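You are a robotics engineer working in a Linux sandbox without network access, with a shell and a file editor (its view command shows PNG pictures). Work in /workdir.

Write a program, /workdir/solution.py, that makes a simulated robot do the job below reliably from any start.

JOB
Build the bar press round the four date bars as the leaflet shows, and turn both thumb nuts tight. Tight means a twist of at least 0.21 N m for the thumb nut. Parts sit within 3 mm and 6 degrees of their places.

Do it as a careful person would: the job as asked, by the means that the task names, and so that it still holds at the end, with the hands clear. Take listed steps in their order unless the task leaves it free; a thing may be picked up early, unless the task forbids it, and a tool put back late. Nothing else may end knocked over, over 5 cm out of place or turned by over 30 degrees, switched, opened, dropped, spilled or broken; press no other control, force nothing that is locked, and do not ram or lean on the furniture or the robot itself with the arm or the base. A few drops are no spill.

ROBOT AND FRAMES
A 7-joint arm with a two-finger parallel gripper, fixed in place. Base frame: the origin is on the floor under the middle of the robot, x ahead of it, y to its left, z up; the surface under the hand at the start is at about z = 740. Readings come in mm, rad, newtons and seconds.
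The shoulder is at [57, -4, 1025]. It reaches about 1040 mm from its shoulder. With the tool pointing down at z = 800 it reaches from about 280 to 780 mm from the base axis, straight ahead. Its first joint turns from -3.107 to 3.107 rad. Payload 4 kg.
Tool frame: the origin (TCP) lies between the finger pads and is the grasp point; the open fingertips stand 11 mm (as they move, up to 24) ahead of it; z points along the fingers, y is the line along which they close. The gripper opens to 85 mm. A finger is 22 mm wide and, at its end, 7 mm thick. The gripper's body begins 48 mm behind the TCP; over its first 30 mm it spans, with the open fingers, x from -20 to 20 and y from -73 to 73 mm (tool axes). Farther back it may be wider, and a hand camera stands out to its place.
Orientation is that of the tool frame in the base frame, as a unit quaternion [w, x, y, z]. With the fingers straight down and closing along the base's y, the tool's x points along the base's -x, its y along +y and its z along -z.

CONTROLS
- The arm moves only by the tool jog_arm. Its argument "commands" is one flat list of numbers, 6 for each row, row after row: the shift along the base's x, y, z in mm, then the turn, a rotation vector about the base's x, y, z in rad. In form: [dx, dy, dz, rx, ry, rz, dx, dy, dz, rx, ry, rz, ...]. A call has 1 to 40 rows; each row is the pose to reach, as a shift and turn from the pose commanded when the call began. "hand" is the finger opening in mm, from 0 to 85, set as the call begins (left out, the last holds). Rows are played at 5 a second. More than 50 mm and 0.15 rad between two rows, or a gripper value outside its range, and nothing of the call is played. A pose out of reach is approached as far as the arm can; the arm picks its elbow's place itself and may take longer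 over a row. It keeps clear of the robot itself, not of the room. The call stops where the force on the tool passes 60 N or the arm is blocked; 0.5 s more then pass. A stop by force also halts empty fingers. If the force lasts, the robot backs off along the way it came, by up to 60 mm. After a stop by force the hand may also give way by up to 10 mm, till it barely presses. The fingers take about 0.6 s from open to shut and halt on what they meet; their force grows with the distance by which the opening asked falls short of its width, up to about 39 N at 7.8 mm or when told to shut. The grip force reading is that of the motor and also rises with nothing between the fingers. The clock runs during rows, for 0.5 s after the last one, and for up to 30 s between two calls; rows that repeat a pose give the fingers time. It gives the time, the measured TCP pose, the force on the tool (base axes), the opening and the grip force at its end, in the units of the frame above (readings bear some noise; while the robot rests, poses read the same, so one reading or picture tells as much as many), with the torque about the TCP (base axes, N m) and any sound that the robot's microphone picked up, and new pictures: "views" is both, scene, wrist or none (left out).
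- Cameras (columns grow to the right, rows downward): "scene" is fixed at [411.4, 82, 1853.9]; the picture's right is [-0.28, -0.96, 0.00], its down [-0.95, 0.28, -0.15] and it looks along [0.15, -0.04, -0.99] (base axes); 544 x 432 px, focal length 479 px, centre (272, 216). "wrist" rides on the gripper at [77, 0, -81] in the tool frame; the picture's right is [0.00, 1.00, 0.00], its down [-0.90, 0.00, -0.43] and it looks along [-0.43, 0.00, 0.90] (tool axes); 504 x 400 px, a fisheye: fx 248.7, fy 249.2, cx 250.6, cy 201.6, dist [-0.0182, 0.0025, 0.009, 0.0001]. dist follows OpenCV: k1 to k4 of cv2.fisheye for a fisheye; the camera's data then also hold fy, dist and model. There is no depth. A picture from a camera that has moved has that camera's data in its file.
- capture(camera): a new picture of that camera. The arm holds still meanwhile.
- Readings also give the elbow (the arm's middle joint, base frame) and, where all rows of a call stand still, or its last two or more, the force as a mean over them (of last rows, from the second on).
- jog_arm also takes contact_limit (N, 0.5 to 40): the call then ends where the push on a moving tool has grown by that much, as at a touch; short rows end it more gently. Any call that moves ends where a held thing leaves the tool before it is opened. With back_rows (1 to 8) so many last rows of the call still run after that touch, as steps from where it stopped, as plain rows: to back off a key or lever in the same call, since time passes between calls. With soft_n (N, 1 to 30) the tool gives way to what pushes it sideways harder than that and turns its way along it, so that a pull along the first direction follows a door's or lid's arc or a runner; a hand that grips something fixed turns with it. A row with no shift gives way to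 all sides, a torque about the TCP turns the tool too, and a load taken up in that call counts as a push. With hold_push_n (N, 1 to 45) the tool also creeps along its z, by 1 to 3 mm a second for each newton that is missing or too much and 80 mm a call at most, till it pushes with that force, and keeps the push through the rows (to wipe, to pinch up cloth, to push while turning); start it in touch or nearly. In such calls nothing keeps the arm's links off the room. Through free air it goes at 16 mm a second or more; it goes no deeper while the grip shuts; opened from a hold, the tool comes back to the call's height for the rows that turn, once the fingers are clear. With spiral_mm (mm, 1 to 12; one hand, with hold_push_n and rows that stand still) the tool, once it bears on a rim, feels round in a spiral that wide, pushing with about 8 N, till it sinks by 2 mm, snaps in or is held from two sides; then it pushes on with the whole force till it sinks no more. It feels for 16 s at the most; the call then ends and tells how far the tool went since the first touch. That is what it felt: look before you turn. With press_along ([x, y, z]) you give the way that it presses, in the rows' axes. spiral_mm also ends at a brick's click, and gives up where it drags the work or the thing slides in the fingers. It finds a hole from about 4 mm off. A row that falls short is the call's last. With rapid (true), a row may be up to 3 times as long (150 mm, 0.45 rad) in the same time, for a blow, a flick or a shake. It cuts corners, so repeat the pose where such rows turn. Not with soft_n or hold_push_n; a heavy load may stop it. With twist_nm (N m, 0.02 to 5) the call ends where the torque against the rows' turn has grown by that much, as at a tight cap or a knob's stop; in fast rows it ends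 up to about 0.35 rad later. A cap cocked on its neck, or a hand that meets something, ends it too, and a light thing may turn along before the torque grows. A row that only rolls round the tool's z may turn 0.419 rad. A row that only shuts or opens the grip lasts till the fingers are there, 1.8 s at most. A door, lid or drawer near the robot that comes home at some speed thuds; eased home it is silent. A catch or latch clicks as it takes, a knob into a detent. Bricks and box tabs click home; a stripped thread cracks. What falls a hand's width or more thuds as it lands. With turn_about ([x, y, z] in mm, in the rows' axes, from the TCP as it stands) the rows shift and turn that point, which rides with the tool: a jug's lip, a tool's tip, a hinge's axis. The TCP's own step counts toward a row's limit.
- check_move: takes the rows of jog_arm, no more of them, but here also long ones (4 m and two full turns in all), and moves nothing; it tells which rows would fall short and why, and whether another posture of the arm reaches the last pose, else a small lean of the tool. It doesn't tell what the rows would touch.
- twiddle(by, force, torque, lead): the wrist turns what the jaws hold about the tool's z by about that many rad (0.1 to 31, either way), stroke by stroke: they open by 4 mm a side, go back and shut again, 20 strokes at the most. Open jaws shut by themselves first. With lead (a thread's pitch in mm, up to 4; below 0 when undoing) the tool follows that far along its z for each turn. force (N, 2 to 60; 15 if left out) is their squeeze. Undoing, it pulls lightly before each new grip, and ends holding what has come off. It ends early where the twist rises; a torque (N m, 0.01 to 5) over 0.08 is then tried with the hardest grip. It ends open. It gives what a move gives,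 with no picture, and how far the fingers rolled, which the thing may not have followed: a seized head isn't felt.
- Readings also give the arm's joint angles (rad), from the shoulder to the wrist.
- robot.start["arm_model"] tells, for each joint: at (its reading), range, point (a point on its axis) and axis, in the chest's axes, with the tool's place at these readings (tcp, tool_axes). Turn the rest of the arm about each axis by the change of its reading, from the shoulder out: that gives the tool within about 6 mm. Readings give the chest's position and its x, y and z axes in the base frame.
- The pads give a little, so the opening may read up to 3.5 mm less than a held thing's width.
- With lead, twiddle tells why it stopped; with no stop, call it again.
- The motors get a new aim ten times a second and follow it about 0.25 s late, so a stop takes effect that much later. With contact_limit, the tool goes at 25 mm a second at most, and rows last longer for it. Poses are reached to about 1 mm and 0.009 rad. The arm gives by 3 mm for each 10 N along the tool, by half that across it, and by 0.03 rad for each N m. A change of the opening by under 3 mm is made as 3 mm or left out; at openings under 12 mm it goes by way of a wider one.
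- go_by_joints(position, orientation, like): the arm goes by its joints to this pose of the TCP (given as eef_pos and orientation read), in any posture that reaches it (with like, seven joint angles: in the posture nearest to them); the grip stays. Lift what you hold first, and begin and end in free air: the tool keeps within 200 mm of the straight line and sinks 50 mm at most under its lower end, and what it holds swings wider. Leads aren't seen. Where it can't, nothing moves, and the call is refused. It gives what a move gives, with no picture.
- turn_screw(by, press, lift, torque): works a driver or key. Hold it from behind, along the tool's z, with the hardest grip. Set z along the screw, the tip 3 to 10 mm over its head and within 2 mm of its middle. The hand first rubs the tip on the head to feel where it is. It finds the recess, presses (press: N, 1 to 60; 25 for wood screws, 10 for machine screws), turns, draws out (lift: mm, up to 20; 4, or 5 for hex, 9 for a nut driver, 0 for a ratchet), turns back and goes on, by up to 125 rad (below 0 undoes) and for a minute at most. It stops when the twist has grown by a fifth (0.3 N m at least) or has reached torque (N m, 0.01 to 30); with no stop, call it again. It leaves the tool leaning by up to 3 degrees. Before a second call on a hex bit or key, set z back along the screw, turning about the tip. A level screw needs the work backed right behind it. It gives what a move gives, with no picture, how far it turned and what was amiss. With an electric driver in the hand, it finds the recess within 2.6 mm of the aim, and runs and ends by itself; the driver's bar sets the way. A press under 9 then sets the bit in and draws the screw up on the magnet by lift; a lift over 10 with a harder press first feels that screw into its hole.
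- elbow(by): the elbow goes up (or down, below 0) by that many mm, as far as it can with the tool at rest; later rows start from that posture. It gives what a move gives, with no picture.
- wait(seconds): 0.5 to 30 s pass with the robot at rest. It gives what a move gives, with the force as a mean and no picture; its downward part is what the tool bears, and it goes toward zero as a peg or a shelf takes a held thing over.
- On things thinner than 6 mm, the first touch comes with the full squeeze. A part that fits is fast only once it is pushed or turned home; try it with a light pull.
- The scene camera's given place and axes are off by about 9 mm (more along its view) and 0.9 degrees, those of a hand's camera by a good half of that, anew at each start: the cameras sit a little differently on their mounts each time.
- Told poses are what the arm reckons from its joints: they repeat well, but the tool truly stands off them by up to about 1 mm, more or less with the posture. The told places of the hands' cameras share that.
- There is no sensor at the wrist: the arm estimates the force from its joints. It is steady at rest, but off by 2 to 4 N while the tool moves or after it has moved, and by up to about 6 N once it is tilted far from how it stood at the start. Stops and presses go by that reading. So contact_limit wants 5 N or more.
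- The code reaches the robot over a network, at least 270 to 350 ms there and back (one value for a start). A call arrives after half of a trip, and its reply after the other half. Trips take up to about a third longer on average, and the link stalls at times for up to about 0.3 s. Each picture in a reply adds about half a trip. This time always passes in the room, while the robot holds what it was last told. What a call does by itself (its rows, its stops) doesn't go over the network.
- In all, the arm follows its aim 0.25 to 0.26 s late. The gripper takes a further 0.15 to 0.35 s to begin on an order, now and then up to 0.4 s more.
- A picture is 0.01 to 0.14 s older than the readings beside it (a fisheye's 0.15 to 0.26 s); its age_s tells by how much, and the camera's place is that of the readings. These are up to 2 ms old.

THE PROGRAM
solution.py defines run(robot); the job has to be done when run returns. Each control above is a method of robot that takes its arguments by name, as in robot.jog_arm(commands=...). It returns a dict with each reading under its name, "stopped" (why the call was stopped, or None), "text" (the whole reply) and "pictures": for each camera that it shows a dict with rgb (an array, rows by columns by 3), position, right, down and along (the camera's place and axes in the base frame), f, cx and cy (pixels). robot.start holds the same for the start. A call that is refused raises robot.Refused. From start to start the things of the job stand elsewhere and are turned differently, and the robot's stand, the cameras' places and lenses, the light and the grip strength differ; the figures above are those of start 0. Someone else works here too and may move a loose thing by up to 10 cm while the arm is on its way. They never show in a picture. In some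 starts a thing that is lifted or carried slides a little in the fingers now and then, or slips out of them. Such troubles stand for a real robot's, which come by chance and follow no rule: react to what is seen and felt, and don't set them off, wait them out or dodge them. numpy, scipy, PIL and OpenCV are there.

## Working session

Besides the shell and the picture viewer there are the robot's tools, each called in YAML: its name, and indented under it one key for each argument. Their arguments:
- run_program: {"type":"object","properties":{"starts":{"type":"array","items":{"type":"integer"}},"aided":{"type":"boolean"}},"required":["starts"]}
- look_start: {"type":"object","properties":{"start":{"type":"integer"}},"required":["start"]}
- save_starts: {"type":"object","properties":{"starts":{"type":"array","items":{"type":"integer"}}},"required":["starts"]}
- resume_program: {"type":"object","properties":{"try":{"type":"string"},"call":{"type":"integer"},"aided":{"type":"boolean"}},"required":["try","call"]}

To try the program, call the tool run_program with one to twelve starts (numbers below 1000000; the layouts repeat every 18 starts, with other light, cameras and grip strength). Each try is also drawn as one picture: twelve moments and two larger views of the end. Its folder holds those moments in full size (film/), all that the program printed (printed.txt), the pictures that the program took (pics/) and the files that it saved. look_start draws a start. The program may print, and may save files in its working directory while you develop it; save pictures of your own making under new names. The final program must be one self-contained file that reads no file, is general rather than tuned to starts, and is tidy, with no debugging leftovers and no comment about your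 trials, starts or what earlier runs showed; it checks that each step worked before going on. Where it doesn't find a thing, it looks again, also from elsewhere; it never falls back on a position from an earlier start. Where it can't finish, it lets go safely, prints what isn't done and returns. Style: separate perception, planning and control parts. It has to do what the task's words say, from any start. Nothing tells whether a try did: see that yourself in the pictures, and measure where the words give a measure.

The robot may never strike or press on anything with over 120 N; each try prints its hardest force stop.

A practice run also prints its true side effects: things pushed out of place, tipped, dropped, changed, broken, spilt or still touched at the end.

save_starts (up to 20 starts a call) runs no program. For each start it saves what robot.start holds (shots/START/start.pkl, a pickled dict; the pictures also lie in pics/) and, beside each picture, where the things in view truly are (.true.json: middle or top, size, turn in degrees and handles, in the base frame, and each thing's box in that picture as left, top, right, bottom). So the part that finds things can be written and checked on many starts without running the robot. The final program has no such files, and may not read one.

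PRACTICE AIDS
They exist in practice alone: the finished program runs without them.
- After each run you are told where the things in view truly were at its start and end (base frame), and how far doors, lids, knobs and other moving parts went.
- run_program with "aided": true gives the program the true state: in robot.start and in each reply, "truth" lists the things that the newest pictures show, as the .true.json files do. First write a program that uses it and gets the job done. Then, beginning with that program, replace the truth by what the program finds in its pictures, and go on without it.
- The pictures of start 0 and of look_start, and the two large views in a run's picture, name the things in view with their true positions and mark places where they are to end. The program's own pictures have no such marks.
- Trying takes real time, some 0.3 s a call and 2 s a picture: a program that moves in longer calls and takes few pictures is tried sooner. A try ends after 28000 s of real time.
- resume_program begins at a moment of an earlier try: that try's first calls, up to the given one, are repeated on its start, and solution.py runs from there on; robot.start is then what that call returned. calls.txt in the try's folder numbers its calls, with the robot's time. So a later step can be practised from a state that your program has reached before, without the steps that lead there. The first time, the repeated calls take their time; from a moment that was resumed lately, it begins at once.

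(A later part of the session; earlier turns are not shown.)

```bash
cd /workdir; cat src/30_camera.py src/31_fit.py
```

```text
# ======================================================================================================
# Perception: the hand camera
# ======================================================================================================

def tones(light):
    """Log brightness, red against green and green against blue, from linear RGB."""
    red, green, blue = np.moveaxis(np.log(255 * np.maximum(light, 0) ** (1 / 2.2) + 8), -1, 0)
    return np.stack([(red + green + blue) / 3, red - green, green - blue], -1)


def likeness(colour, tone):
    """How much these tones, taken relative to the table's wood, look like the colour: 0 to 1."""
    bright = tone[..., 0]
    warm = 1 + 1.55 * tone[..., 1] + 2.05 * tone[..., 2]  # 0 for grey, 1 for wood
    red = 0.8 * tone[..., 1] - 0.6 * tone[..., 2]
    if colour == "grey":
        return ramp(warm, 0.7, 0.4) * ramp(bright, -1.0, -0.6)
    if colour == "white":
        return ramp(warm, 0.75, 0.45) * ramp(bright, -0.8, 0.25)
    if colour == "black":
        return ramp(warm, 0.7, 0.4) * ramp(bright, -0.3, -0.7)
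    if colour == "brass":
        return ramp(red, -0.05, -0.13)
    if colour == "brown":
        return ramp(red, 0.025, 0.055) * ramp(warm, 0.25, 0.5) * ramp(bright, 0.15, -0.1)
    return ramp(warm, 0.4, 0.65) * ramp(np.abs(red), 0.065, 0.035)


def edge_strength(step):
    """How clear an edge with this step in tone is: 0 to 1."""
    square = (step ** 2) @ np.array([1.0, 2.5, 2.5], np.float32)
    return square / (square + 0.08 ** 2)


def picture_axes(picture):
    return Rotation.from_matrix(np.column_stack([picture[k] for k in ("right", "down", "along")])).as_matrix()


def tool_place(reply):
    return pose(reply["eef_pos"], Rotation.from_quat(np.roll(reply["orientation"], -1)).as_matrix())


class Camera:
    """The hand camera: its lens, its place on the tool, and the tone in which it shows the table."""

    def __init__(self, start):
        self.lens = start["pictures"]["wrist"]
        self.told_mount = inverse(tool_place(start)) @ pose(self.lens["position"], picture_axes(self.lens))
        self.mount = self.told_mount
        self.wood = None

    def balance(self, views):
        """Takes the table's tone from views that mostly show the table."""
        tone = np.vstack([view.sample for view in views])
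        warmth = tone[:, 1] + tone[:, 2]
        warm = tone[warmth > np.percentile(warmth, 98) - 0.2]
        self.wood = np.median(warm, axis=0)

    def pixels(self, points):
        """The pixels of points in the camera's frame."""
        radius = np.hypot(points[..., 0], points[..., 1]) + 1e-9
        angle = np.arctan2(radius, points[..., 2])
        scale = angle * np.polyval([*self.lens["dist"][::-1], 1], angle ** 2) / radius
        return np.stack([self.lens["f"] * scale * points[..., 0] + self.lens["cx"],
                         self.lens["fy"] * scale * points[..., 1] + self.lens["cy"]], -1)


class View:
    """One picture, with the place of the tool that took it."""

    def __init__(self, camera, reply):
        picture = reply["pictures"]["wrist"]
        self.camera = camera
        self.tool = pose(reply["eef_pos"], picture_axes(picture) @ camera.told_mount[:3, :3].T)
        self.hand = [solid.moved(self.tool, 1.0) for solid in gripper(reply["finger_gap"])]
        self.light = cv2.GaussianBlur((picture["rgb"].astype(np.float32) / 255) ** 2.2, (0, 0), 0.5)
        self.sample = tones(self.light[20:220:4, 80:-80:4]).reshape(-1, 3)

    @property
    def eye(self):
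        return self.tool @ self.camera.mount

    def wood(self):
        """The table's tone, as bright as it is in this picture."""
        wood = self.camera.wood
        table = np.abs(self.sample[:, 1:] - wood[1:]).max(1) < 0.04
        bright = np.percentile(self.sample[table, 0], 60) if table.sum() > 200 else wood[0]
        return np.array([bright, wood[1], wood[2]], np.float32)

    def pixels(self, points):
        return self.camera.pixels(apply(inverse(self.eye), points))

    def margin(self, pixels):
        """How far the pixels lie inside the picture and its lens's circle."""
        half = np.array(self.light.shape[1::-1]) / 2
        off = np.abs(pixels - half)
        return np.minimum((half - off).min(-1), 1.03 * half[0] - np.linalg.norm(off, axis=-1))

    def at(self, pixels):
        pixels = pixels.astype(np.float32)
        return cv2.remap(self.light, pixels[..., 0], pixels[..., 1], cv2.INTER_LINEAR, borderMode=cv2.BORDER_REPLICATE)


# ======================================================================================================
# Perception: fitting models to the edges in pictures
# ======================================================================================================

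@dataclass
class Marks:
    """A model's visible edge points in one view, and the picture's edges that lie across each of them."""
    points: np.ndarray
    slopes: np.ndarray  # pixels across the edge for each mm that the point moves
    swell: np.ndarray  # the same for each mm that the model is too lean all round
    offsets: np.ndarray  # pixels from the point to each of the picture's edges
    strengths: np.ndarray
    across: np.ndarray  # which of the points lie on edges that run across the model

    def motion(self, pivot):
        """Pixels across the edges for each unit of a step in the pivot's frame."""
        turn = pivot[:3, :3]
        return np.hstack([self.slopes @ turn, np.cross(self.points - pivot[:3, 3], self.slopes) @ turn])


def visible_edges(view, thing, screens):
    eye = view.eye[:3, 3]
    edges = thing.shape.edges.moved(thing.place)
    first, second = [((eye - edges.points) * face).sum(1) > 0 for face in (edges.first, edges.second)]
    edges = edges[np.where(edges.smooth | (thing.shape is BAR), first ^ second, first | second)]
    edges = edges[view.margin(view.pixels(edges.points)) > 4]
    for solid in thing.solids(-0.4 - thing.shape.rounding) + view.hand + screens:
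        edges = edges[~solid.hides(eye, edges.points)]
    return edges


def in_the_way(view, thing, others):
    """The solids of those other things that can hide a part of this one."""
    eye = view.eye[:3, 3]

    def cone(some):
        ray = some.centre - eye
        return unit(ray), np.arcsin(min(1, some.shape.span / 2 / np.linalg.norm(ray)))

    axis, angle = cone(thing)
    near = [other for other in others
            if other is not thing and np.arccos(min(1, cone(other)[0] @ axis)) < angle + cone(other)[1]]
    return [solid for other in near for solid in other.solids(-0.4)]


def find_marks(view, thing, others, radius, count):
    """Looks up to radius pixels to both sides of the thing's edges, for the count best edges there."""
    edges = visible_edges(view, thing, in_the_way(view, thing, others))
    if not len(edges.points):
        return Marks(edges.points, edges.points, np.zeros(0), np.zeros((0, count)), np.zeros((0, count)), edges.smooth)
    pixels = view.pixels(edges.points)
    derivative = np.stack([view.pixels(edges.points + 0.1 * axis) - pixels for axis in (X, Y, Z)], -1) / 0.1
    along = unit(np.einsum("nij,nj->ni", derivative, edges.along))
    across = along[:, ::-1] * (-1, 1)
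    slopes = np.einsum("nij,ni->nj", derivative, across)
    swell = ((edges.first + edges.second) * slopes).sum(1) / (1 + (edges.first * edges.second).sum(1))
    outward = np.where(swell < 0, -1, 1)[:, None]
    across, slopes = across * outward, slopes * outward

    steps = np.arange(-radius - 2, radius + 2.1, 0.5)
    line = pixels[:, None] + steps[:, None] * across[:, None]
    light = sum(view.at(line + side * along[:, None]) for side in (-1.2, 0, 1.2)) / 3
    change = light[:, 2:] - light[:, :-2]
    change = np.linalg.norm(change - 0.5 * change.mean(-1, keepdims=True), axis=-1)
    before, middle, after = change[:, 2:-4], change[:, 3:-3], change[:, 4:-2]
    offsets = steps[4:-4] + np.clip(0.25 * (before - after) / np.minimum(before - 2 * middle + after, -1e-9), -1, 1)

    tone = tones(light) - view.wood()
    colour = likeness(thing.shape.colour, tone)
    inside, outside = colour[:, :-8], colour[:, 8:]
    sight = view.eye[:3, 3] - edges.points
    crease = ((sight * edges.first).sum(1) > 0) & ((sight * edges.second).sum(1) > 0)
    suits = np.where(crease[:, None], 0.15 + 0.425 * (inside + outside), (0.15 + 0.85 * inside) * (1 - 0.35 * outside))
    if thing.shape is BAR:  # a speckle has brown beyond it, the bar's outline has not
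        beyond = [likeness("brown", tones(view.at(line + far * across[:, None])) - view.wood()) for far in (4, 6, 8)]
        suits = suits * (1 - 0.7 * np.mean(beyond, axis=0)[:, 4:-4])
    strengths = edge_strength(tone[:, 7:-1] - tone[:, 1:-7]) * suits * ((middle >= before) & (middle > after))
    best = np.argsort(-strengths, axis=1)[:, :count]
    offsets, strengths = np.take_along_axis(offsets, best, 1), np.take_along_axis(strengths, best, 1)
    return Marks(edges.points, slopes, np.abs(swell), offsets, strengths, np.abs(edges.along @ thing.place[:3, 0]) < 0.7)


def agreement(motion, offsets, strengths, steps, width):
    """For each step and mark: the weight of the edge that suits it best, and the way left to that edge."""
    gaps = offsets.astype(np.float32) - (steps @ motion.T).astype(np.float32)[..., None]
    weights = strengths.astype(np.float32) / (1 + (gaps / np.float32(width)) ** 2) ** 2
    best = weights.argmax(-1)[..., None]
    return np.take_along_axis(weights, best, -1)[..., 0], np.take_along_axis(gaps, best, -1)[..., 0]


def best_step(motion, offsets, strengths, spread, so_far, widths, tries):
    """The step that lays most marks onto edges, climbing from many starts within the spread."""
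    steps = np.random.default_rng(0).normal(size=(tries, len(spread))) * spread - so_far
    steps[0] = 0
    products = (motion[:, :, None] * motion[:, None]).reshape(len(motion), -1)

    def keep_best(count, width, every=1):
        weights, _ = agreement(motion[::every], offsets[::every], strengths[::every], steps, width)
        return steps[np.argsort((((steps + so_far) / spread) ** 2).sum(1) / 2 - every * weights.sum(1))[:count]]

    steps = keep_best(32, widths[0], 1 + len(motion) // 120)
    for width in widths:
        for _ in range(3):
            weights, gaps = agreement(motion, offsets, strengths, steps, width)
            weights = weights * 2 / width ** 2
            curvature = (weights @ products).reshape(len(steps), len(spread), -1) + np.diag(spread ** -2.0)
            pull = (weights * gaps) @ motion - (steps + so_far) / spread ** 2
            steps = steps + np.linalg.solve(curvature, pull[..., None])[..., 0]
        steps = keep_best(max(1, len(steps) // 2), width)
    return steps[0]


def spread_of(shift, height, lean, turn):
    """How far a guess may be off: sideways and in height in mm, in lean and about z in degrees."""
    return np.array([shift, shift, height, lean * DEG, lean * DEG, turn * DEG]) + 1e-5


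def stacked(marks):
    return np.vstack([m.offsets for m in marks]), np.vstack([m.strengths for m in marks])


def fit(things, views, spread, others=(), pivot=None):
    """Moves the things, as one rigid body, onto the views' edges. Gives them anew, each with its score.

    The spread holds in the pivot's frame, or else in the base's axes about the first thing's centre.
    """
    pivot = pose(things[0].centre) if pivot is None else pivot
    others = [other for other in others if other not in things]
    scale = max(view.camera.lens["f"] / np.linalg.norm(view.eye[:3, 3] - pivot[:3, 3]) for view in views)
    wide = int(np.clip(2 * scale * max(spread[:3].max(), spread[3:].max() * things[0].shape.size.max() / 2), 4, 24))
    total = np.zeros(6)
    for radius, widths, tries in ((wide, (max(2, wide / 4), 2, 1.3), 1500), (4, (1.5, 1), 1), (2, (1,), 1)):
        moved = [Thing(thing.shape, nudged(thing.place, pivot, total)) for thing in things]
        marks = [find_marks(view, thing, moved + others, radius, 2 + radius // 5) for thing in moved for view in views]
        motion = np.vstack([np.column_stack([m.motion(pivot @ pose(total[:3])), m.swell]) for m in marks])
        if len(motion) < 10:
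            return moved
        step = best_step(motion, *stacked(marks), np.append(spread, 0.2), np.append(total, 0), widths, tries)
        total = total + step[:6]
    weights = agreement(motion, *stacked(marks), step[None], 2.0)[0][0]
    ends = np.cumsum([len(m.points) for m in marks])[len(views) - 1::len(views)]
    across = np.concatenate([m.across for m in marks])
    return [Thing(thing.shape, nudged(thing.place, pivot, total), own.sum() / (len(own) + 5), len(own),
                  own[which].sum() / (which.sum() + 5))
            for thing, own, which in zip(things, np.split(weights, ends), np.split(across, ends))]


def joint_score(things):
    return sum(thing.score * thing.seen for thing in things) / (sum(thing.seen for thing in things) + 5)


def calibrate(camera, base, views):
    """Finds the camera's true place on the tool, and with it the base's place, from views of the base."""
    plate = Shape("plate of the base", BASE.colour, BASE.solids[:1])
    plate.edges = plate.edges[plate.edges.points[:, 2] > BASE_TOP - 0.1]
    spread = np.concatenate([spread_of(8, 0, 0, 2), spread_of(5, 5, 0.5, 0.5)])
    total = np.zeros(12)
    place = base.place
    for shape, radius, widths, tries in ((plate, 24, (10, 6, 4), 300), (plate, 10, (4, 3, 2), 1),
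                                         (BASE, 4, (2, 1), 1), (BASE, 2, (1,), 1)):
        marks = [find_marks(view, Thing(shape, place), [], radius, 2 + radius // 5) for view in views]
        motion = np.vstack([np.hstack([m.motion(place), -m.motion(view.eye)]) for m, view in zip(marks, views)])
        step = best_step(motion, *stacked(marks), spread, total, widths, tries)
        total = total + step
        place = base.place @ pose(total[:3], total[3:6])
        camera.mount = camera.told_mount @ pose(total[6:9], total[9:])
    return Thing(BASE, place, float(agreement(motion, *stacked(marks), step[None], 2.0)[0].mean()))
```

```bash
cd /workdir; cat src/32_find.py
```

```text
# ======================================================================================================
# Perception: finding things
# ======================================================================================================

FOUND = 0.4  # the least score of a thing that is really there


class Chart:
    """A rectangle of the table as seen from straight above, put together from views."""
    CELL = 1.5

    def __init__(self, views, low, high, earlier=None):
        self.views = views
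        self.earlier = earlier and Chart(earlier, low, high)  # outlines that these views show too hardly count
        self.grid = np.stack(np.meshgrid(*[np.arange(a, b, self.CELL) for a, b in zip(low, high)], indexing="ij"), -1)
        self.levels = {}
        self.seen = None

    def tone(self, height):
        """The tones of what lies at this height; the nearer a view, the more it counts."""
        if height not in self.levels:
            points = np.dstack([self.grid, np.full(self.grid.shape[:2], height)])
            total, weights = 0, 1e-9
            for view in self.views:
                pixels = view.pixels(points)
                clear = np.minimum(view.margin(pixels), view.camera.lens["cy"] + 32 - pixels[..., 1])
                weight = ramp(clear, 0, 15) * (300 / np.linalg.norm(points - view.eye[:3, 3], axis=-1)) ** 12
                total = total + weight[..., None] * (tones(view.at(pixels)) - view.wood())
                weights = weights + weight[..., None]
            self.levels[height] = (total / weights).astype(np.float32)
            self.seen = weights[..., 0] > 1e-6
        return self.levels[height]

    def outlines(self, colour, height, directions):
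        """For each direction: where a face of this colour has an edge that looks out that way."""
        def slide(layer, by):
            matrix = np.array([[1, 0, -by[1] / self.CELL], [0, 1, -by[0] / self.CELL]])
            return cv2.warpAffine(layer, matrix, layer.shape[1::-1], borderMode=cv2.BORDER_REPLICATE)

        tone = self.tone(height)
        like = likeness(colour, tone).astype(np.float32)
        maps = []
        for out in directions:
            step = slide(tone, 1.5 * out) - slide(tone, -1.5 * out)
            side = np.cross(Z, out)
            clear = edge_strength(step) * (1 - 0.7 * edge_strength((slide(tone, side) - slide(tone, -side)) / 2))
            maps.append(cv2.dilate(clear * (0.15 + 0.85 * slide(like, -2 * out)) * (1 - 0.35 * slide(like, 3 * out)),
                                   np.ones((3, 3), np.uint8)))
        if self.earlier:
            maps = [np.maximum(new - old, 0.2 * new) for new, old in zip(maps, self.earlier.outlines(colour, height, directions))]
        return maps

    def guesses(self, shape, rest, count):
        """Up to count likely places of a shape that lies so, best first."""
        edges = shape.edges.moved(rest)
        edges = edges[(edges.first[:, 2] > 0.9) | (edges.second[:, 2] > 0.9)]
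        if shape is BASE:
            edges = edges[edges.points[:, 2] < rest[2, 3] + BASE_TOP + 1]
        lengthwise = np.abs(edges.along[:, 0]) > 0.7
        groups = [np.flatnonzero(lengthwise == flag) for flag in (True, False)]
        edges = edges[np.concatenate([group[np.linspace(0, len(group) - 1, 32).astype(int)] for group in groups])]
        heights = np.round(edges.points[:, 2] / 2) * 2
        facing = heading((edges.first + edges.second).T)
        pad = int(shape.span / 2 / self.CELL) + 2
        maps = {height: [np.pad(layer, pad) for layer in self.outlines(shape.colour, height, circle(16))]
                for height in set(heights)}
        rows, columns = self.grid.shape[:2]
        best, angles = np.zeros((2, rows, columns), np.float32)
        turns = 2 if rest[2, 2] < 0.5 else max(shape.turns, 2)
        for angle in np.arange(0, 2 * np.pi / turns, max(5 / shape.size[0], 2 * DEG)):
            cells = np.round(apply(pose(turn=Z * angle), edges.points) / self.CELL).astype(int) + pad
            ways = np.round((facing + angle) * 8 / np.pi).astype(int) % 16
            sums = np.zeros((2, rows, columns), np.float32)
            for k, (row, column, _) in enumerate(cells):
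                sums[k // 32] += maps[heights[k]][ways[k]][row:row + rows, column:column + columns]
            score = np.sqrt(sums[0] * sums[1]) / 32  # neither sides nor ends count for much alone
            angles[score > best] = angle
            best = np.maximum(best, score)
        apart = 2 * int(max(shape.size[1] / 2, 8) / self.CELL) + 1
        peaks = np.argwhere((best == cv2.dilate(best, np.ones((apart, apart), np.uint8))) & (best > 0.15))
        peaks = sorted(map(tuple, peaks), key=lambda peak: -best[peak])[:count]
        return [Thing(shape, pose((*self.grid[peak], 0), Z * angles[peak]) @ rest, best[peak]) for peak in peaks]


def overlap(one, other):
    """Whether two things would take up the same room."""
    if np.linalg.norm(one.centre - other.centre) > (one.shape.span + other.shape.span) / 2:
        return False
    for a, b in ((one, other), (other, one)):
        core = apply(a.place, a.shape.skin * 0.8 + a.shape.centre * 0.2)
        if np.any([solid.distance(core) < 0 for solid in b.solids(1.0)], axis=0).mean() > 0.1:
            return True
    return False


def alike(one, other):
    """Whether two things of a kind lie along the same line and overlap, as seen from above."""
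    way, along = (one.centre - other.centre) * (1, 1, 0), one.place[:3, 0]
    if one.shape.turns > 2:
        return np.linalg.norm(way) < 10
    return (abs(along @ other.place[:3, 0]) > 0.97 and abs(way @ along) < one.shape.size[0] / 2
            and np.linalg.norm(np.cross(way, along)) < 12)


def closest_equal(thing, place):
    """Of the places in which the thing looks as it does, the one that is turned least from this place."""
    if thing.shape.turns > 2:
        middle = pose(thing.centre, turn_between(place[:3, 2], thing.place[:3, 2])) @ pose(turn=place[:3, :3])
        return middle @ pose(-thing.shape.centre)
    return max(thing.shape.equals(thing.place), key=lambda equal: equal[:3, 0] @ place[:3, 0])


def misfit(thing, place):
    """How far the thing is from the place: the shift of its middle, and its turn."""
    turn = rotation_vector(inverse(place) @ closest_equal(thing, place))
    return np.linalg.norm(thing.centre - apply(place, thing.shape.centre)), np.linalg.norm(turn)


def right_way_up(thing):
    """The same thing with its z axis up, if it looks the same either way."""
    if thing.shape in ONE_WAY_UP or thing.place[2, 2] > -0.5:
        return thing
    return replace(thing, place=thing.place @ pose(2 * thing.shape.centre, Y * np.pi))


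def tumbled(thing, steps):
    """The thing rolled about its length in so many steps to a full turn, as far as that changes its looks."""
    shape, middle = thing.shape, thing.place @ pose(thing.shape.centre)
    rolls = np.arange(steps if shape in ONE_WAY_UP + (WALL,) else steps // 2) * 2 * np.pi / steps
    axes = circle(8)[:4] if shape.turns > 2 else [X]
    turns = [roll * axis for roll in rolls for axis in (axes if abs(np.sin(roll)) > 0.1 else [X])]
    return [Thing(shape, middle @ pose(turn=turn) @ pose(-shape.centre)) for turn in turns]


def nearest_views(views, thing, count):
    def cost(view):
        pixel = view.pixels(thing.centre)
        hidden = view.margin(pixel) < 10 or pixel[1] > view.camera.lens["cy"] + 40
        return np.linalg.norm(view.eye[:3, 3] - thing.centre) + 1000 * hidden

    return sorted(views, key=cost)[:count]


def speckled(view, thing):
    """Whether the thing's middle shows the speckles of a date bar."""
    grid = np.stack(np.meshgrid(np.arange(-28, 29, 2.0), np.arange(-6, 7, 2.0)), -1)
    points = apply(thing.place, np.dstack([grid, np.full(grid.shape[:2], thing.shape.centre[2])]))
    bright = tones(view.at(view.pixels(points + 5 * Z)))[..., 0]
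    return np.median(np.abs(bright[:, 2:] - bright[:, :-2])) > 0.045


def speckle_height(views, seat, x):
    """The height over the seat at which two views show the same speckles round x, or None if they show none."""
    heights = np.arange(8, 56, 0.5)
    patch = np.stack(np.meshgrid(x + np.arange(-12, 12.1), np.arange(-7, 7.1), 0), -1).reshape(-1, 3)
    points = apply(seat, patch + heights[:, None, None] * Z)
    one, two = [tones(view.at(view.pixels(points))) - view.wood() for view in views]
    brown = likeness("brown", one).mean(1)
    one, two = [unit(tone[..., 0] - tone[..., 0].mean(1, keepdims=True)) for tone in (one, two)]
    match = (one * two).sum(1) * (brown > 0.3)
    return heights[match.argmax()] if match.max() > 0.7 else None


def longest_run(flags):
    """The first and last index of the longest run of true flags."""
    labels, _ = ndimage.label(flags)
    run = np.flatnonzero(labels == np.argmax(np.bincount(labels[labels > 0], minlength=2)))
    return run[[0, -1]]


def free_table(chart, covers):
    """The corners of the table's rectangle in front of the leaflet; the covers are things that lie on it."""
    table = likeness("wood", chart.tone(TABLE_Z)) > 0.5
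    points = np.dstack([chart.grid, np.full(table.shape, TABLE_Z + 4)]).reshape(-1, 3)
    covered = np.any([thing.solids(12)[0].distance(points) < 0 for thing in covers], axis=0).reshape(table.shape)
    table = ndimage.maximum_filter((table & chart.seen) | covered, 5)
    right, left = longest_run(table[covered.any(1)].mean(0) > 0.5)
    near, far = longest_run(table[:, right:left].mean(1) > 0.8)
    return chart.grid[near, right] + 3, chart.grid[far, left] - 3


@dataclass
class Scene:
    """What is known of the table."""
    low: np.ndarray  # corners of the free table top
    high: np.ndarray
    mats: list
    base: Thing
    racks: list = field(default_factory=list)
    built: list = field(default_factory=list)
    loose: list = field(default_factory=list)
    first_views: list = field(default_factory=list)  # of the table before anything was touched
    first_loose: list = field(default_factory=list)

    @property
    def press(self):
        return [self.base] + self.built

    @property
    def things(self):
        return self.mats + self.racks + self.press + self.loose

    @property
    def skyline(self):
        return max(thing.top for thing in self.things)

    def rack_slots(self):
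        return [rack.place @ pose(X * x, Z * np.pi / 2) for rack in self.racks for x in RACK_SLOTS]

    def in_rack(self, thing):
        return thing.shape is PLATE and tilt(thing.place) < 30 * DEG and any(
            np.linalg.norm(thing.centre[:2] - slot[:2, 3]) < 10 for slot in self.rack_slots())

    def ground(self, points, supports):
        """The height of the table or of the supports under the points."""
        heights = np.full(len(points), TABLE_Z)
        for solid in [thing.solids()[0] for thing in supports]:
            over = solid.distance(points * (1, 1, 0) + Z * solid.place[2, 3]) < 0
            heights[over] = np.maximum(heights[over], solid.place[2, 3] + solid.half[2])
        return heights

    def rested(self, thing):
        """The thing let down onto its lowest face, till its middle can sink no more."""
        up = thing.place[2, :3]
        axis = np.eye(3)[np.argmax(np.abs(up))]
        upright = pose(turn=turn_between(thing.place[:3, :3] @ axis * np.sign(up @ axis), Z)) @ thing.place
        place = shifted(thing.shape.resting(upright[:3, :3]), thing.centre * (1, 1, 0))
        points = apply(place, thing.shape.skin)
        points = points[points[:, 2] < 6]
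        heights = self.ground(points, self.mats + [self.base] + ([] if self.in_rack(thing) else self.racks))
        rows = np.column_stack([np.ones(len(points)), points[:, :2] - thing.centre[:2]])
        height, along_x, along_y = linprog([1, 0, 0], -rows, points[:, 2] - heights,
                                           bounds=[(None, None), (-0.5, 0.5), (-0.5, 0.5)]).x
        lean = turn_between(Z, unit(np.array([-along_x, -along_y, 1])))
        return Thing(thing.shape, nudged(place, pose(thing.centre * (1, 1, 0)), np.array([0, 0, height, *lean])))

    def settle(self, guess, views, shift, others, toppled=False):
        """Fits a loose part. It is taken to rest upright on what is under it unless the pictures speak against that."""
        def merit(thing):
            return thing.score - 0.05 * (tilt(thing.place) > 50 * DEG)

        starts = tumbled(guess, 4) if toppled else [guess]
        if guess.shape is WALL and not toppled:
            starts += tumbled(guess, 2)[1:]
        starts = [self.rested(start) for start in starts]
        free = max([fit([start], views, spread_of(shift, 4, 7, 5), others)[0] for start in [guess] + starts], key=merit)
        rest = max([fit([start], views, spread_of(shift, 0.3, 0.1, 4), others)[0]
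                    for start in starts + [self.rested(free)]], key=merit)
        return right_way_up(rest if merit(rest) > merit(free) - 0.05 else free)

    def may_be(self, guess, views):
        """Whether the guess lies on the table, and has speckles just if it is a date bar."""
        on_table = np.all((guess.centre[:2] > self.low - 10) & (guess.centre[:2] < self.high + 10))
        return on_table and (guess.shape.colour != "brown"
                             or speckled(nearest_views(views, guess, 1)[0], guess) == (guess.shape is BAR))

    def upright_parts(self, shape, count, chart, views):
        guesses = chart.guesses(shape, pose(Z * (TABLE_Z + MAT.size[2])), count + (8 if shape.colour == "brown" else 3))
        if shape is PLATE:
            guesses += [Thing(PLATE, slot) for slot in self.rack_slots()]
        guesses += [thing for thing in self.loose if thing.shape is shape and tilt(thing.place) > 20 * DEG]
        return [self.settle(guess, nearest_views(views, guess, 3), 4, self.racks + self.press, shape.colour == "brown")
                for guess in guesses if self.may_be(guess, views)]

    def fallen_parts(self, shape, views):
        """What may be parts of this kind that lie anyhow, on the table or on other things."""
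        chart = Chart(views, self.low - 30, self.high + 30, self.first_views)
        guesses, apart, found = [], [], []
        for height, rest in itertools.product((4, 18, 36), tumbled(Thing(shape, pose()), 4)[:4]):
            guesses += chart.guesses(shape, shifted(shape.resting(rest.place[:3, :3]), Z * (TABLE_Z + height)), 6)
        for guess in sorted(guesses, key=lambda guess: -guess.score):
            taken = [thing for thing in self.built if thing.shape is shape] + apart
            if self.may_be(guess, views) and not any(alike(guess, other) for other in taken):
                apart.append(guess)
        for guess in apart[:6]:
            near, others = nearest_views(views, guess, 3), self.racks + self.press
            fits = [fit([start], near, spread_of(5, 8, 10, 5), others)[0] for start in tumbled(guess, 8)]
            found.append(self.settle(max(fits, key=lambda thing: thing.score), near, 2, others))
        return [thing for thing in found if self.supported(thing) and self.credit(thing) > 0.25]

    def supported(self, thing):
        """Whether the thing touches something, and doesn't reach into the table."""
        points = apply(thing.place, thing.shape.skin)
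        gaps = [solid.distance(points).min() for other in self.things for solid in other.solids()]
        return points[:, 2].min() > TABLE_Z - 4 and min(*gaps, points[:, 2].min() - TABLE_Z) < 4

    def credit(self, thing):
        """How sure the thing is, less what the first views showed of its edges when no such thing lay there."""
        sure = np.sqrt(thing.score * thing.across)
        if not self.first_views or any(old.shape is thing.shape and max(misfit(thing, old.place) / np.array([5, 0.2])) < 1
                                       for old in self.first_loose):
            return sure + 0.2 * self.in_rack(thing)
        earlier = fit([thing], nearest_views(self.first_views, thing, 3), spread_of(0.3, 0.3, 0.2, 0.2))[0]
        return sure - 0.5 * np.sqrt(earlier.score * earlier.across)

    def find_loose(self, views, dropped=None):
        """Finds the rack and all parts that are not built in yet; one of the dropped kind may lie anyhow."""
        chart = Chart(views, self.low - 30, self.high + 30)
        self.racks = [fit([rack], nearest_views(views, rack, 3), spread_of(4, 0.3, 0, 3))[0]
                      for rack in chart.guesses(RACK, pose(Z * (TABLE_Z + MAT.size[2])), 1)]
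        missing = {shape: count - sum(thing.shape is shape for thing in self.built) for shape, count in PARTS.items()}
        found = [thing for shape, count in missing.items() if count for thing in self.upright_parts(shape, count, chart, views)]
        found += self.fallen_parts(dropped, views) if dropped else []
        self.loose = []
        for thing in sorted([thing for thing in found if thing.score > FOUND], key=self.credit, reverse=True):
            if missing[thing.shape] and not any(overlap(thing, other) for other in self.built + self.loose):
                self.loose.append(thing)
                missing[thing.shape] -= 1
        if not self.first_views:
            self.first_views, self.first_loose = views, [replace(thing) for thing in self.loose]

    def follow_press(self, views, spread, others=()):
        """Fits the press, as far as it is built, to the views. Tells whether it is there."""
        self.move_press(pose((*self.base.place[:2, 3], TABLE_Z), Z * heading(self.base.place[:3, 0])))
        fitted = fit(self.press, views, spread, self.loose + list(others))
        if joint_score(fitted) < FOUND - 0.05:
            return False
        self.move_press(fitted[0].place)
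        return True

    def seated(self, shape, seat, views):
        """The part that two views show sitting in this seat, or None."""
        guess = Thing(shape, seat)
        if shape is BAR:  # its edges lie in the shade of its cell
            heights = [speckle_height(views, seat, x) for x in (-18, 18)]
            return guess if all(height and abs(height - BAR.size[2]) < 3.5 for height in heights) else None
        seated = fit([guess], views, spread_of(0.7, 4 if shape is NUT else 0.3, 0.3, 0.7), self.press)[0]
        free = fit([guess], views, spread_of(2, 5, 5, 3), self.press)[0]
        shift, turn = misfit(free, seat)
        askew = free.score > seated.score + 0.1 and (shift > 3 or turn > 5 * DEG)
        return None if askew or seated.score < FOUND else seated

    def move_press(self, place):
        for thing in self.built:
            thing.place = place @ inverse(self.base.place) @ thing.place
        self.base.place = place

    def find_press(self, views):
        """Finds the press again, wherever it stands. Tells whether it did."""
        chart = Chart(views, self.low, self.high)
        fits = []
        for guess in chart.guesses(BASE, pose(Z * TABLE_Z), 5):
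            place = max(BASE.equals(guess.place), key=lambda place: place[:3, 0] @ self.base.place[:3, 0])
            press = [Thing(thing.shape, place @ inverse(self.base.place) @ thing.place) for thing in self.press]
            fits.append(fit(press, nearest_views(views, guess, 4), spread_of(5, 0.3, 0, 3)))
        fits.append(fit(self.press, nearest_views(views, self.base, 4), spread_of(5, 0.3, 0, 3)))
        best = max(fits, key=joint_score)
        if joint_score(best) < FOUND - 0.05:
            return False
        self.move_press(best[0].place)
        return True


def find_scene(views):
    """The table with its mats and the base, or None."""
    chart = Chart(views, (250, -800), (950, 800))
    mats = chart.guesses(MAT, pose(Z * TABLE_Z), 2)
    bases = chart.guesses(BASE, pose(Z * TABLE_Z), 1)
    if len(mats) < 2 or not bases or bases[0].score < 0.6:
        return None
    return Scene(*free_table(chart, mats + bases), mats, bases[0])


def fit_held(shape, grip, view, others):
    """Fits a held part; grip is its place in the tool's frame. Gives the part and whether it has slid in the pads."""
    guess, pads = Thing(shape, view.tool @ grip), view.tool @ pose(Z * 16)
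    still, slid = [fit([guess], [view], np.array([x, 0.3, z, 0.5 * DEG, pitch * DEG, 0.4 * DEG]), others, pads)[0]
                   for x, z, pitch in ((0.7, 0.5, 0.4), (2.5, 5, 5))]
    has_slid = (slid.score - still.score) * still.seen > 3.5 and slid.score > 1.08 * still.score
    return (slid if has_slid else still), has_slid
```

```bash
cd /workdir; cat src/40_plan.py src/50_arm.py
```

```text
# ======================================================================================================
# Planning
# ======================================================================================================

DOWN = pose(turn=Y * np.pi)
SHOULDER = np.array([60.0, 0.0, 1025.0])
WRIST_LENGTH = 310.0
UPPER_ARM, FOREARM = 420.0, 314.0
EASY_REACH, FULL_REACH = 712.0, 724.0  # from the shoulder to the wrist
HEADROOM = 14.0  # between the highest thing and the travelling hand or its load
WIDEST = 80.0  # that the fingers can take
LEAFLET_SLOPE = 60 * DEG


@dataclass
class Handling:
    """How a kind of part is held and put in."""
    width: float  # between the pads
    tip: float  # the fingertips' height over its foot
    offsets: tuple  # where along it the fingers may take it
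    rim: float  # the height over its seat at which it enters
    squeeze: float = 0.0  # by how much soft food is squeezed; hard parts get the full grip

    @property
    def shut(self):
        return self.width - self.squeeze if self.squeeze else 0.0


HANDLING = {
    WALL: Handling(16, 4, (0, 17.5, -17.5, 35, -35), 15),
    PLATE: Handling(4, 12.5, (0, 6, -6, 12, -12, 22, -22), 28),
    BAR: Handling(27, 8, (0, 6, -6, 12, -12, 18, -18), 32, squeeze=2.7),
    BLOCK: Handling(18, 14.5, (0, 8, -8), 12),
    BEAM: Handling(28, 2.5, (0, 20, -20, 35, -35), 37),
    SPACER: Handling(22, 2, (0,), 23),
    NUT: Handling(29, 4.7, (0,), 11),
}
FLOOR = BASE_TOP + 0.7
SEAT_HEIGHTS = {WALL: FLOOR, PLATE: FLOOR, BAR: FLOOR, BLOCK: FLOOR + 20, BEAM: FLOOR + 54, SPACER: FLOOR + 68,
                NUT: FLOOR + 80.3}


def all_seats(scene, shape):
    """The places of this kind of part in the press; plates and cells go by the walls as they stand."""
    base, height = scene.base.place, SEAT_HEIGHTS[shape]
    if shape is WALL:
        return [base @ pose((0, -PIN_Y, height)), base @ pose((0, PIN_Y, height), Z * np.pi)]
    if shape is BEAM:
        return [base @ pose(Z * height)]
    if shape in (SPACER, NUT):
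        return [base @ pose((x, 0, height)) for x in (-STUD_X, STUD_X)]
    right, left = sorted((inverse(base) @ wall.place for wall in scene.built if wall.shape is WALL),
                         key=lambda wall: wall[1, 3])
    seats = []
    for x in GROOVES if shape is PLATE else CELLS:
        one, two = apply(right, (x, 8, 28)), apply(left, (-x, 8, 28))
        seats.append(base @ pose((*(one + two)[:2] / 2, height), Z * heading(two - one)))
    return seats


def free_seats(scene, shape):
    taken = [thing.place[:2, 3] for thing in scene.built if thing.shape is shape]
    return [seat for seat in all_seats(scene, shape) if all(np.linalg.norm(seat[:2, 3] - t) > 12 for t in taken)]


def lean_and_yaw(tool):
    """Splits the tool's turn into a yaw of the tool pointing down and a lean that follows it."""
    lean = turn_between(-Z, tool[:3, 2])
    return lean, heading((pose(turn=-lean) @ tool @ DOWN)[:3, 0])


def tool_pose(position, yaw, lean=(0, 0, 0)):
    return pose(position, lean) @ pose(turn=Z * yaw) @ DOWN


def middle_yaw(position):
    """The yaw at which the last joint stands in the middle of its range."""
    return np.pi + heading(position - SHOULDER)


def wrist_offset(tool):
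    return apply(tool, -WRIST_LENGTH * Z) - SHOULDER


def within_reach(tool):
    """The pose, leaning as far as it must for the arm to reach it with ease."""
    while np.linalg.norm(wrist_offset(tool)) > EASY_REACH and tool[2, 2] < -0.5:
        axis = unit(np.cross(tool[:3, 2], wrist_offset(tool)))
        tool = nudged(tool, pose(tool[:3, 3]), np.array([0, 0, 0, *axis * 0.01]))
    return tool


def wrist_angles(tool):
    """The angles of the last three joints with the elbow straight up, in degrees."""
    wrist = wrist_offset(tool)
    reach = np.linalg.norm(wrist)
    bent = np.arccos(np.clip((reach ** 2 + FOREARM ** 2 - UPPER_ARM ** 2) / (2 * reach * FOREARM), -1, 1))
    forearm = pose(turn=Z * heading(wrist)) @ pose(turn=Y * (np.arccos(wrist[2] / reach) + bent))
    turn = (inverse(forearm) @ tool)[:3, :3]
    return np.array([heading(turn[:, 2]), np.arccos(np.clip(turn[2, 2], -1, 1)), heading(turn[2])]) / DEG


def posture_cost(tool):
    wrist = wrist_offset(tool)
    swivel, bend, turn = 0, 0, abs(wrap(lean_and_yaw(tool)[1] - middle_yaw(tool[:3, 3]))) / DEG
    if tilt(tool @ DOWN) > 30 * DEG:
        swivel, bend, turn = np.abs(wrist_angles(tool))
    if np.linalg.norm(wrist) > FULL_REACH or np.hypot(*wrist[:2]) < 240 or swivel > 90 or bend > 108 or turn > 155:
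        return np.inf
    strain = 0.3 * max(0, np.linalg.norm(wrist) - EASY_REACH) + 0.1 * max(0, swivel - 60)
    return strain + 0.01 * turn + 0.1 * max(0, turn - 115)


@functools.lru_cache(maxsize=None)
def hand_points(gap):
    spacings = [10] + 2 * [4, 6, 8, 8] + [20, 12]
    return np.vstack([solid.surface(spacing) for solid, spacing in zip(gripper(gap) + WRIST, spacings)])


class Room:
    """What the hand has to keep clear of."""

    def __init__(self, scene, without=None):
        self.scene = scene
        supports = scene.mats + scene.racks
        self.solids = [(solid, 2.0 if thing in supports else 5.0)
                       for thing in scene.things if thing is not without for solid in thing.solids()]
        self.middles = np.array([solid.place[:3, 3] for solid, _ in self.solids])
        self.radii = np.array([np.linalg.norm(solid.half) for solid, _ in self.solids])
        sideways = [thing.centre[1] for thing in scene.things]
        self.right = min(scene.low[1] - 35, min(sideways) - 110)
        self.left = max(scene.high[1] + 35, max(sideways) + 110)

    def crowding(self, points):
        """0 if the points are well clear, more the tighter it gets, and infinite where they touch."""
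        height = points[:, 2] - TABLE_Z
        leaflet = height * np.cos(LEAFLET_SLOPE) - (points[:, 0] - self.scene.high[0] + 10) * np.sin(LEAFLET_SLOPE)
        gaps = [(height.min(), 2.0), (leaflet.min(), 8.0),
                (min(points[:, 1].min() - self.right, self.left - points[:, 1].max()), 8.0)]
        points = points[height < STUD_TOP + 15]
        if len(points):
            outside = np.maximum(0, np.maximum(points.min(0) - self.middles, self.middles - points.max(0)))
            near = np.flatnonzero(np.linalg.norm(outside, axis=1) < self.radii + 5)
            gaps += [(self.solids[k][0].distance(points).min(), self.solids[k][1]) for k in near]
        if min(gap for gap, _ in gaps) < 0.8:
            return np.inf
        return sum(0.5 * max(0, wanted - gap) ** 2 for gap, wanted in gaps)

    def cost(self, tool, gap, way=Z):
        """How hard it is for the hand to stand there with this opening, coming from that way."""
        cost = posture_cost(tool)
        for back in (0, 20) if np.isfinite(cost) else ():
            cost += self.crowding(apply(shifted(tool, back * way), hand_points(round(gap))))
        return cost


@dataclass
class Pick:
    tool: np.ndarray
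    opening: float
    grip: np.ndarray  # the part's place in the tool's frame once it is held
    handling: Handling
    cost: float
    up: np.ndarray = None  # if the part is only taken to be put down again: which of its axes is to point up then


def release_opening(handling):
    return min(85, max(handling.width + 6, 13))


def best_seat(room, shape, grip, seats):
    """The cost and the place of the seat that is best reached with this grip. Soft food is let go above it."""
    handling = HANDLING[shape]
    options = [(np.inf, None, None)]
    goals = [(seat, goal) for seat in seats for goal in shape.equals(seat)]
    for seat, goal in sorted(goals, key=lambda pair: posture_cost(pair[1] @ inverse(grip)))[:8]:
        for more in (0, 2, 4) if shape is BAR else (0,):
            drop = handling.rim - handling.tip + 2.5 + more if shape is BAR else 0
            tool = shifted(goal, drop * Z) @ inverse(grip)
            cost = room.cost(tool, release_opening(handling)) + 2 * more
            cost += posture_cost(shifted(tool, Z * (handling.rim + 5 - drop))) + 0.2 * tilt(tool @ DOWN) / DEG
            options.append((cost, goal, drop))
    return min(options, key=lambda option: option[0])


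def grasps(shape):
    """The tool's poses in the part's frame that hold it, each with a cost, cheapest first."""
    handling = HANDLING[shape]
    pitches = (0, 8, -8, 16, -16, 24, -24) if shape.turns <= 2 else (0, 10, -10)
    options = []
    for yaw, offset, pitch, higher in itertools.product(np.arange(max(2, shape.turns)) * 2 * np.pi / max(2, shape.turns),
                                                        handling.offsets, pitches, (0, 2, 4, 7)):
        tip = pose((offset, 0, handling.tip + higher), Z * yaw) @ pose(turn=Y * pitch * DEG) @ DOWN
        cost = 0.3 * abs(offset) + abs(pitch) * (3 if shape.turns > 2 else 0.25) + 1.5 * higher
        options.append((cost, tip @ pose(-Z * finger_reach(handling.width))))
    return sorted(options, key=lambda option: option[0])


def best_approach(room, tool, handling, rolls):
    """The cost, pose and opening for taking hold there. Rolled fingers set the part straight as they shut."""
    pads = tool @ pose(Z * (finger_reach(handling.width) - 6))
    best = (np.inf, None, None)
    for roll, spare in itertools.product(rolls, (18, 12, 8)):
        rolled = nudged(tool, pads, np.array([0, 0, 0, roll * DEG, 0, 0]))
        opening = min(85, handling.width + spare + abs(roll) / 3)
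        cost = 0.7 * abs(roll) + 0.04 * (18 - spare) ** 2 + 0.1 * tilt(rolled @ DOWN) / DEG
        if cost + posture_cost(rolled) < best[0]:
            way = -rolled[:3, 2]
            cost += room.cost(rolled, opening, way)
            cost += room.crowding(apply(rolled, hand_points(round(handling.width + 2))))
            best = min(best, (cost, rolled, opening), key=lambda option: option[0])
    return best


def plan_upright_pick(scene, part, seats):
    """The best way to take an upright part so that it can go into one of the seats, or None."""
    room, handling, best = Room(scene, part), HANDLING[part.shape], None
    for cost, grasp in grasps(part.shape):
        if best and cost > best.cost - 0.5:
            break
        taking, tool, opening = best_approach(room, part.place @ grasp, handling, (0, 5, -5, 10, -10, 15, -15, 20, -20))
        cost += taking
        if np.isfinite(cost):
            cost += best_seat(room, part.shape, inverse(grasp), seats)[0]
        if cost < (best.cost if best else np.inf):
            best = Pick(tool, opening, inverse(grasp), handling, cost)
    return best


def turns_needed(shape, up):
    """How often a part that lies with this axis of its own upward has yet to be taken and turned by a quarter.

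    A hand can only turn a part about the line along which it closes, so long parts go by way of standing on end.
    """
    axis = np.argmax(np.abs(up))
    if axis == 2:
        return 2 if shape in ONE_WAY_UP and up[2] < 0 else 0
    return 2 if shape.size[0] > WIDEST and axis == 1 or shape is BLOCK and axis == 0 else 1


def pinched(shape, tip):
    """What lies between the pads with the fingertips there, in the part's frame: its area and its ends along y."""
    pads = apply(tip, np.stack(np.meshgrid(np.arange(-10.5, 11), 0, np.arange(-29.5, 0)), -1).reshape(-1, 3))
    axis, inside, ends = tip[:3, 1], False, [np.inf, -np.inf]
    for solid in shape.solids:
        middle, half = (solid.place[:3, 3] - tip[:3, 3]) @ axis, abs(solid.half @ axis)
        touched = solid.distance(pads + middle * axis) < 0
        if touched.any():
            inside, ends = inside | touched, [min(ends[0], middle - half), max(ends[1], middle + half)]
    return np.sum(inside), ends


def any_grasps(part):
    """The ways to pinch a part however it lies: each with a cost, the width, and the tool's pose in the part's frame."""
    shape, up = part.shape, part.place[2, :3]
    level = unit(np.cross(up, Z) + 1e-6 * X)
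    axes = [X, Y, Z] if shape.turns <= 2 else [level] if abs(up[2]) < 0.98 else circle(8)[:4]
    for axis in [axis for axis in axes if abs(axis @ up) < 0.77]:
        rise = unit(up - axis * (axis @ up))
        floor = (shape.skin @ rise).min() + 1
        offsets = (0,) if shape.turns > 2 or abs(axis[0]) > 0.5 else (0, 0.2, -0.2, 0.35, -0.35)
        for pitch, offset, deep, higher in itertools.product((0, 20, -20, 35, -35, 45, -45, 55, -55), offsets,
                                                             (7, 3, -1), (0, 4, 9, 15)):
            along = -pose(turn=axis * pitch * DEG)[:3, :3] @ rise
            tip = shape.centre + offset * shape.size[0] * X + deep * along
            tip = tip + rise * (higher + max(0, floor + 11 * abs(np.sin(pitch * DEG)) - tip @ rise))
            tip = pose(tip, np.column_stack([np.cross(axis, along), axis, along]))
            area, (one, other) = pinched(shape, tip)
            if area >= 5 and other - one <= WIDEST:
                cost = 40 / np.sqrt(area) + 0.2 * abs(offset) * shape.size[0] + 0.3 * higher
                grasp = tip @ pose((0, (one + other) / 2, -finger_reach(other - one)))
                yield cost, other - one, grasp
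                yield cost, other - one, grasp @ pose(turn=Z * np.pi)


def laid_down(shape, grip, width, up):
    """The place on z = 0 of the held part with this axis upward; it lies higher where the hand is in the way."""
    place = shape.resting(turn_between(up, Z) if up[2] > -0.5 else X * np.pi)
    drop = max(0, 1.5 - apply(place @ inverse(grip), hand_points(round(width)))[:, 2].min())
    return shifted(place, drop * Z), drop


def plan_turn_over(scene, part):
    """The way to take a part that can't be built in as it lies which leaves it best off when put down, or None."""
    room, shape, options = Room(scene, part), part.shape, []
    for cost, width, grasp in any_grasps(part):
        across = Z if abs(grasp[2, 1]) < 0.5 else X
        for up in [side * axis for side in (1, -1) for axis in (across, np.cross(across, grasp[:3, 1]))]:
            lean = np.arccos(np.clip(-up @ grasp[:3, 2], -1, 1)) / DEG
            if lean < 58:
                options.append((cost + 0.15 * lean + 60 * turns_needed(shape, up), width, grasp, up))
    best = None
    for cost, width, grasp, up in sorted(options, key=lambda option: option[0]):
        if best and cost > best.cost - 2:
            break
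        handling = Handling(width, 0, (0,), 0, HANDLING[shape].squeeze)
        taking, tool, opening = best_approach(room, part.place @ grasp, handling, (0,))
        if np.isfinite(taking):
            place, drop = laid_down(shape, inverse(grasp), width, up)
            palm = apply(grasp, hand_points(round(opening)))
            clear = min(solid.distance(palm).min() for solid in shape.solids) > 2
            if clear and drop <= (0 if abs(up[0]) > 0.5 else 5) and (not best or cost + taking + 2 * drop < best.cost):
                best = Pick(tool, opening, inverse(grasp), handling, cost + taking + 2 * drop, up)
    return best


def plan_pick(scene, part):
    """The best way to take the part: if it can be, so that it goes straight into the press. Or None."""
    upright = tilt(part.place) < 35 * DEG
    return upright and plan_upright_pick(scene, part, free_seats(scene, part.shape)) or plan_turn_over(scene, part)


def spare_places(scene, shape, grip, width, up):
    """The free and flat places on which the held part can be put down with this axis upward, handiest first."""
    room, rest = Room(scene), laid_down(shape, grip, width, up)[0]
    outline = apply(rest, shape.skin[::3]) * (1, 1, 0)
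    outline = outline + (25 if abs(up[0]) > 0.5 else 12) * unit(outline)
    grid = np.meshgrid(*[np.arange(low + 50, high - 40, 20) for low, high in zip(scene.low, scene.high)], 0)
    options = []
    for spot, yaw in itertools.product(np.stack(grid, -1).reshape(-1, 3), np.arange(12) * np.pi / 6):
        place = pose(spot, Z * yaw)
        points = apply(place, outline)
        edge = min((points[:, :2] - scene.low).min(), (scene.high - points[:, :2]).min())
        cost = posture_cost(shifted(place, Z * TABLE_Z) @ rest @ inverse(grip))
        cost += 0.03 * abs(np.linalg.norm((spot - SHOULDER)[:2]) - 470) + 0.1 * max(0, 70 - edge)
        if edge > 10 and np.isfinite(cost):
            options.append((cost, place, points))
    for _, place, points in sorted(options, key=lambda option: option[0]):
        ground = scene.ground(points, scene.mats + scene.racks + [scene.base])
        if np.ptp(ground) < 1 and ground[0] < TABLE_Z + MAT.size[2] + 1 and room.crowding(points + Z * (ground[0] + 9)) < 1:
            place = shifted(place, Z * ground[0]) @ rest
            tool = place @ inverse(grip)
            if room.cost(tool, min(85, width + 18), -tool[:3, 2]) + posture_cost(raised(tool, load=apply(grip, shape.skin))) < 15:
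                yield place


def spare_place(scene, shape, grip, width, up):
    """A place to put the held part down, if possible one from which it can be taken a step further. Or None."""
    places = list(itertools.islice(spare_places(scene, shape, grip, width, up), 0, 60, 5))
    for place in places:
        pick = plan_pick(scene, right_way_up(Thing(shape, place)))
        if pick and (pick.up is None or turns_needed(shape, pick.up) < turns_needed(shape, up)):
            return place
    return places[0] if places else None


def raised(tool, skyline=TABLE_Z + STUD_TOP, load=np.zeros((0, 3))):
    """The pose, as high as it must be for the hand and these points of its load to pass over the skyline."""
    lowest = apply(tool, np.vstack([load, hand_points(40)]))[:, 2].min()
    return shifted(tool, Z * max(0, skyline + HEADROOM - lowest))


def camera_at(camera, position, yaw, pitch=0.0):
    """The tool's pose that puts the camera there; the pitch swings its view from the fingers outward."""
    tool = tool_pose((0, 0, 0), yaw) @ pose(turn=Y * pitch)
    for _ in range(3):
        tool = within_reach(shifted(tool, position - apply(tool, camera.mount[:3, 3])))
    return tool


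def survey_poses(camera, again):
    """Views that together show the table; they differ each time that it is looked over again."""
    shift = 35 * np.array([np.sin(2.1 * again), np.sin(1.3 * again)])
    spots = [(490, 120), (490, 380), (690, 360), (720, 120), (720, -120), (690, -340), (490, -340), (490, -120)]
    return [camera_at(camera, np.array([*(spot + shift), TABLE_Z + 320 - 30 * (again % 2)]), np.pi) for spot in spots]


def calibration_poses(camera, base):
    """Views of the base from all round, with the tool leaning this way and that."""
    top = apply(base.place, Z * BASE_TOP)
    poses = []
    for yaw, pitch, height in ((-130, 22, 230), (-70, -8, 215), (-40, 28, 200), (0, 5, 260), (40, 28, 200),
                               (70, -8, 215), (130, 22, 230)):
        yaw = middle_yaw(top) + yaw * DEG
        sight = (tool_pose((0, 0, 0), yaw) @ pose(turn=Y * (pitch + 14) * DEG) @ camera.mount)[:3, 2]
        tool = camera_at(camera, top + sight * height / sight[2], yaw, pitch * DEG)
        poses.append(within_reach(raised(tool)))
    return poses


def pair_of_poses(tool):
    """This pose and one that looks at the same spot from more straight above."""
    return tool, within_reach(shifted(tool, -60 * unit(tool[:3, 0] * (1, 1, 0))))


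def pull_needed(scene):
    """The shift of the base that brings its far stud within the reach of a hand that points straight down."""
    studs = [tool_pose(seat[:3, 3] + Z * (HANDLING[NUT].rim + 35), 0) for seat in all_seats(scene, NUT)]
    far = max((wrist_offset(tool) for tool in studs), key=np.linalg.norm)
    if np.linalg.norm(far) < FULL_REACH - 2:
        return np.zeros(3)
    return -unit(far * (1, 1, 0)) * min(40, np.linalg.norm(far) - EASY_REACH)


# ======================================================================================================
# Control: the arm
# ======================================================================================================

class Trouble(Exception):
    """A step didn't work; the table has to be looked over before it is tried again."""


class Arm:
    def __init__(self, robot):
        self.robot = robot
        self.camera = Camera(robot.start)
        self.load = np.zeros((0, 3))  # points of what the hand holds, in the tool's frame
        self.skyline = TABLE_Z + STUD_TOP  # the top of the highest thing on the table
        self.yaw = middle_yaw(np.array(robot.start["eef_pos"])) + robot.start["joint angles"][6]
        self.read(robot.start)

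    def read(self, reply):
        self.reply = reply
        self.tool = tool_place(reply)
        self.gap = reply["finger_gap"]
        expected = middle_yaw(self.tool[:3, 3]) + reply["joint angles"][6]
        self.yaw = expected + wrap(lean_and_yaw(self.tool)[1] - expected)
        return reply

    def jog(self, rows, **options):
        return self.read(self.robot.jog_arm(commands=[float(value) for row in rows for value in row], **options))

    def twiddle(self, **options):
        return self.read(self.robot.twiddle(**options))

    def rows_to(self, target, step, high):
        """Rows along a straight line; the yaw goes the way round that the last joint allows."""
        lean, yaw = lean_and_yaw(target)
        middle = middle_yaw(target[:3, 3])
        yaw = self.yaw + wrap(yaw - self.yaw) if abs(wrap(yaw - self.yaw)) < 0.3 else middle + wrap(yaw - middle)
        start = np.array([*self.tool[:3, 3], *lean_and_yaw(self.tool)[0], self.yaw])
        way = np.array([*target[:3, 3], *lean, yaw]) - start
        whole = abs(way[6]) < 2.4
        way = way if whole else way * 2 / abs(way[6])
        count = int(np.clip(np.ceil(max(np.linalg.norm(way[:3]) / step, (np.linalg.norm(way[3:6]) + abs(way[6])) / 0.13)), 1, 37))
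        rows = []
        for point in start + np.linspace(0, 1, count + 1)[1:, None] * way:
            tool = tool_pose(point[:3], point[6], point[3:6])
            tool = raised(tool, self.skyline, self.load) if high else tool
            rows.append([*(tool[:3, 3] - start[:3]), *rotation_vector(tool @ inverse(self.tool))])
        return rows, whole

    def move(self, target, step=36, look=False, high=False, **options):
        """Goes there in a straight line, or else high over everything. Tells whether it got there without a stop."""
        while True:
            rows, whole = self.rows_to(target, step, high)
            views = "wrist" if look and whole else "none"
            if self.jog(rows + rows[-1:] * (2 if look else 1), views=views, **options)["stopped"]:
                return False
            if whole:
                return True

    def feel(self, target, step, limit=6, **options):
        """Goes there by steps of this length, but stops at a touch. Tells whether it touched nothing."""
        return self.move(target, step, contact_limit=limit, **options)

    def error(self, target):
        """How far the tool is off: in mm, with its turn taken at a hand's length."""
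        return np.linalg.norm(target[:3, 3] - self.tool[:3, 3]) + 80 * np.linalg.norm(rotation_vector(inverse(target) @ self.tool))

    def above(self, tool):
        """The pose over this one in which the hand and its load pass over everything."""
        high = raised(tool, self.skyline, self.load)
        if np.linalg.norm(wrist_offset(high)) > FULL_REACH:
            high = raised(within_reach(high), self.skyline, self.load)
        return high

    def rise(self, **options):
        above = self.above(self.tool)
        if above[2, 3] > self.tool[2, 3] + 3:
            self.move(above, 25, **options)

    def travel(self, target, **options):
        """Goes over everything to the place above the target."""
        self.rise()
        above = self.above(target)
        if not self.move(above, high=True, **options) or self.error(above) > 15:
            raise Trouble(f"the arm didn't get there: {self.reply['stopped']}")

    def set_hand(self, opening):
        self.jog([[0] * 6] * 4, hand=float(opening))

    def view(self):
        """The picture of the last move, or else a new one."""
        if "wrist" not in self.reply["pictures"] or self.reply["stopped"]:
            self.jog([[0] * 6] * 2, views="wrist")
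        return View(self.camera, self.reply)

    def look_from(self, target, **options):
        self.travel(target, look=True, **options)
        return self.view()
```

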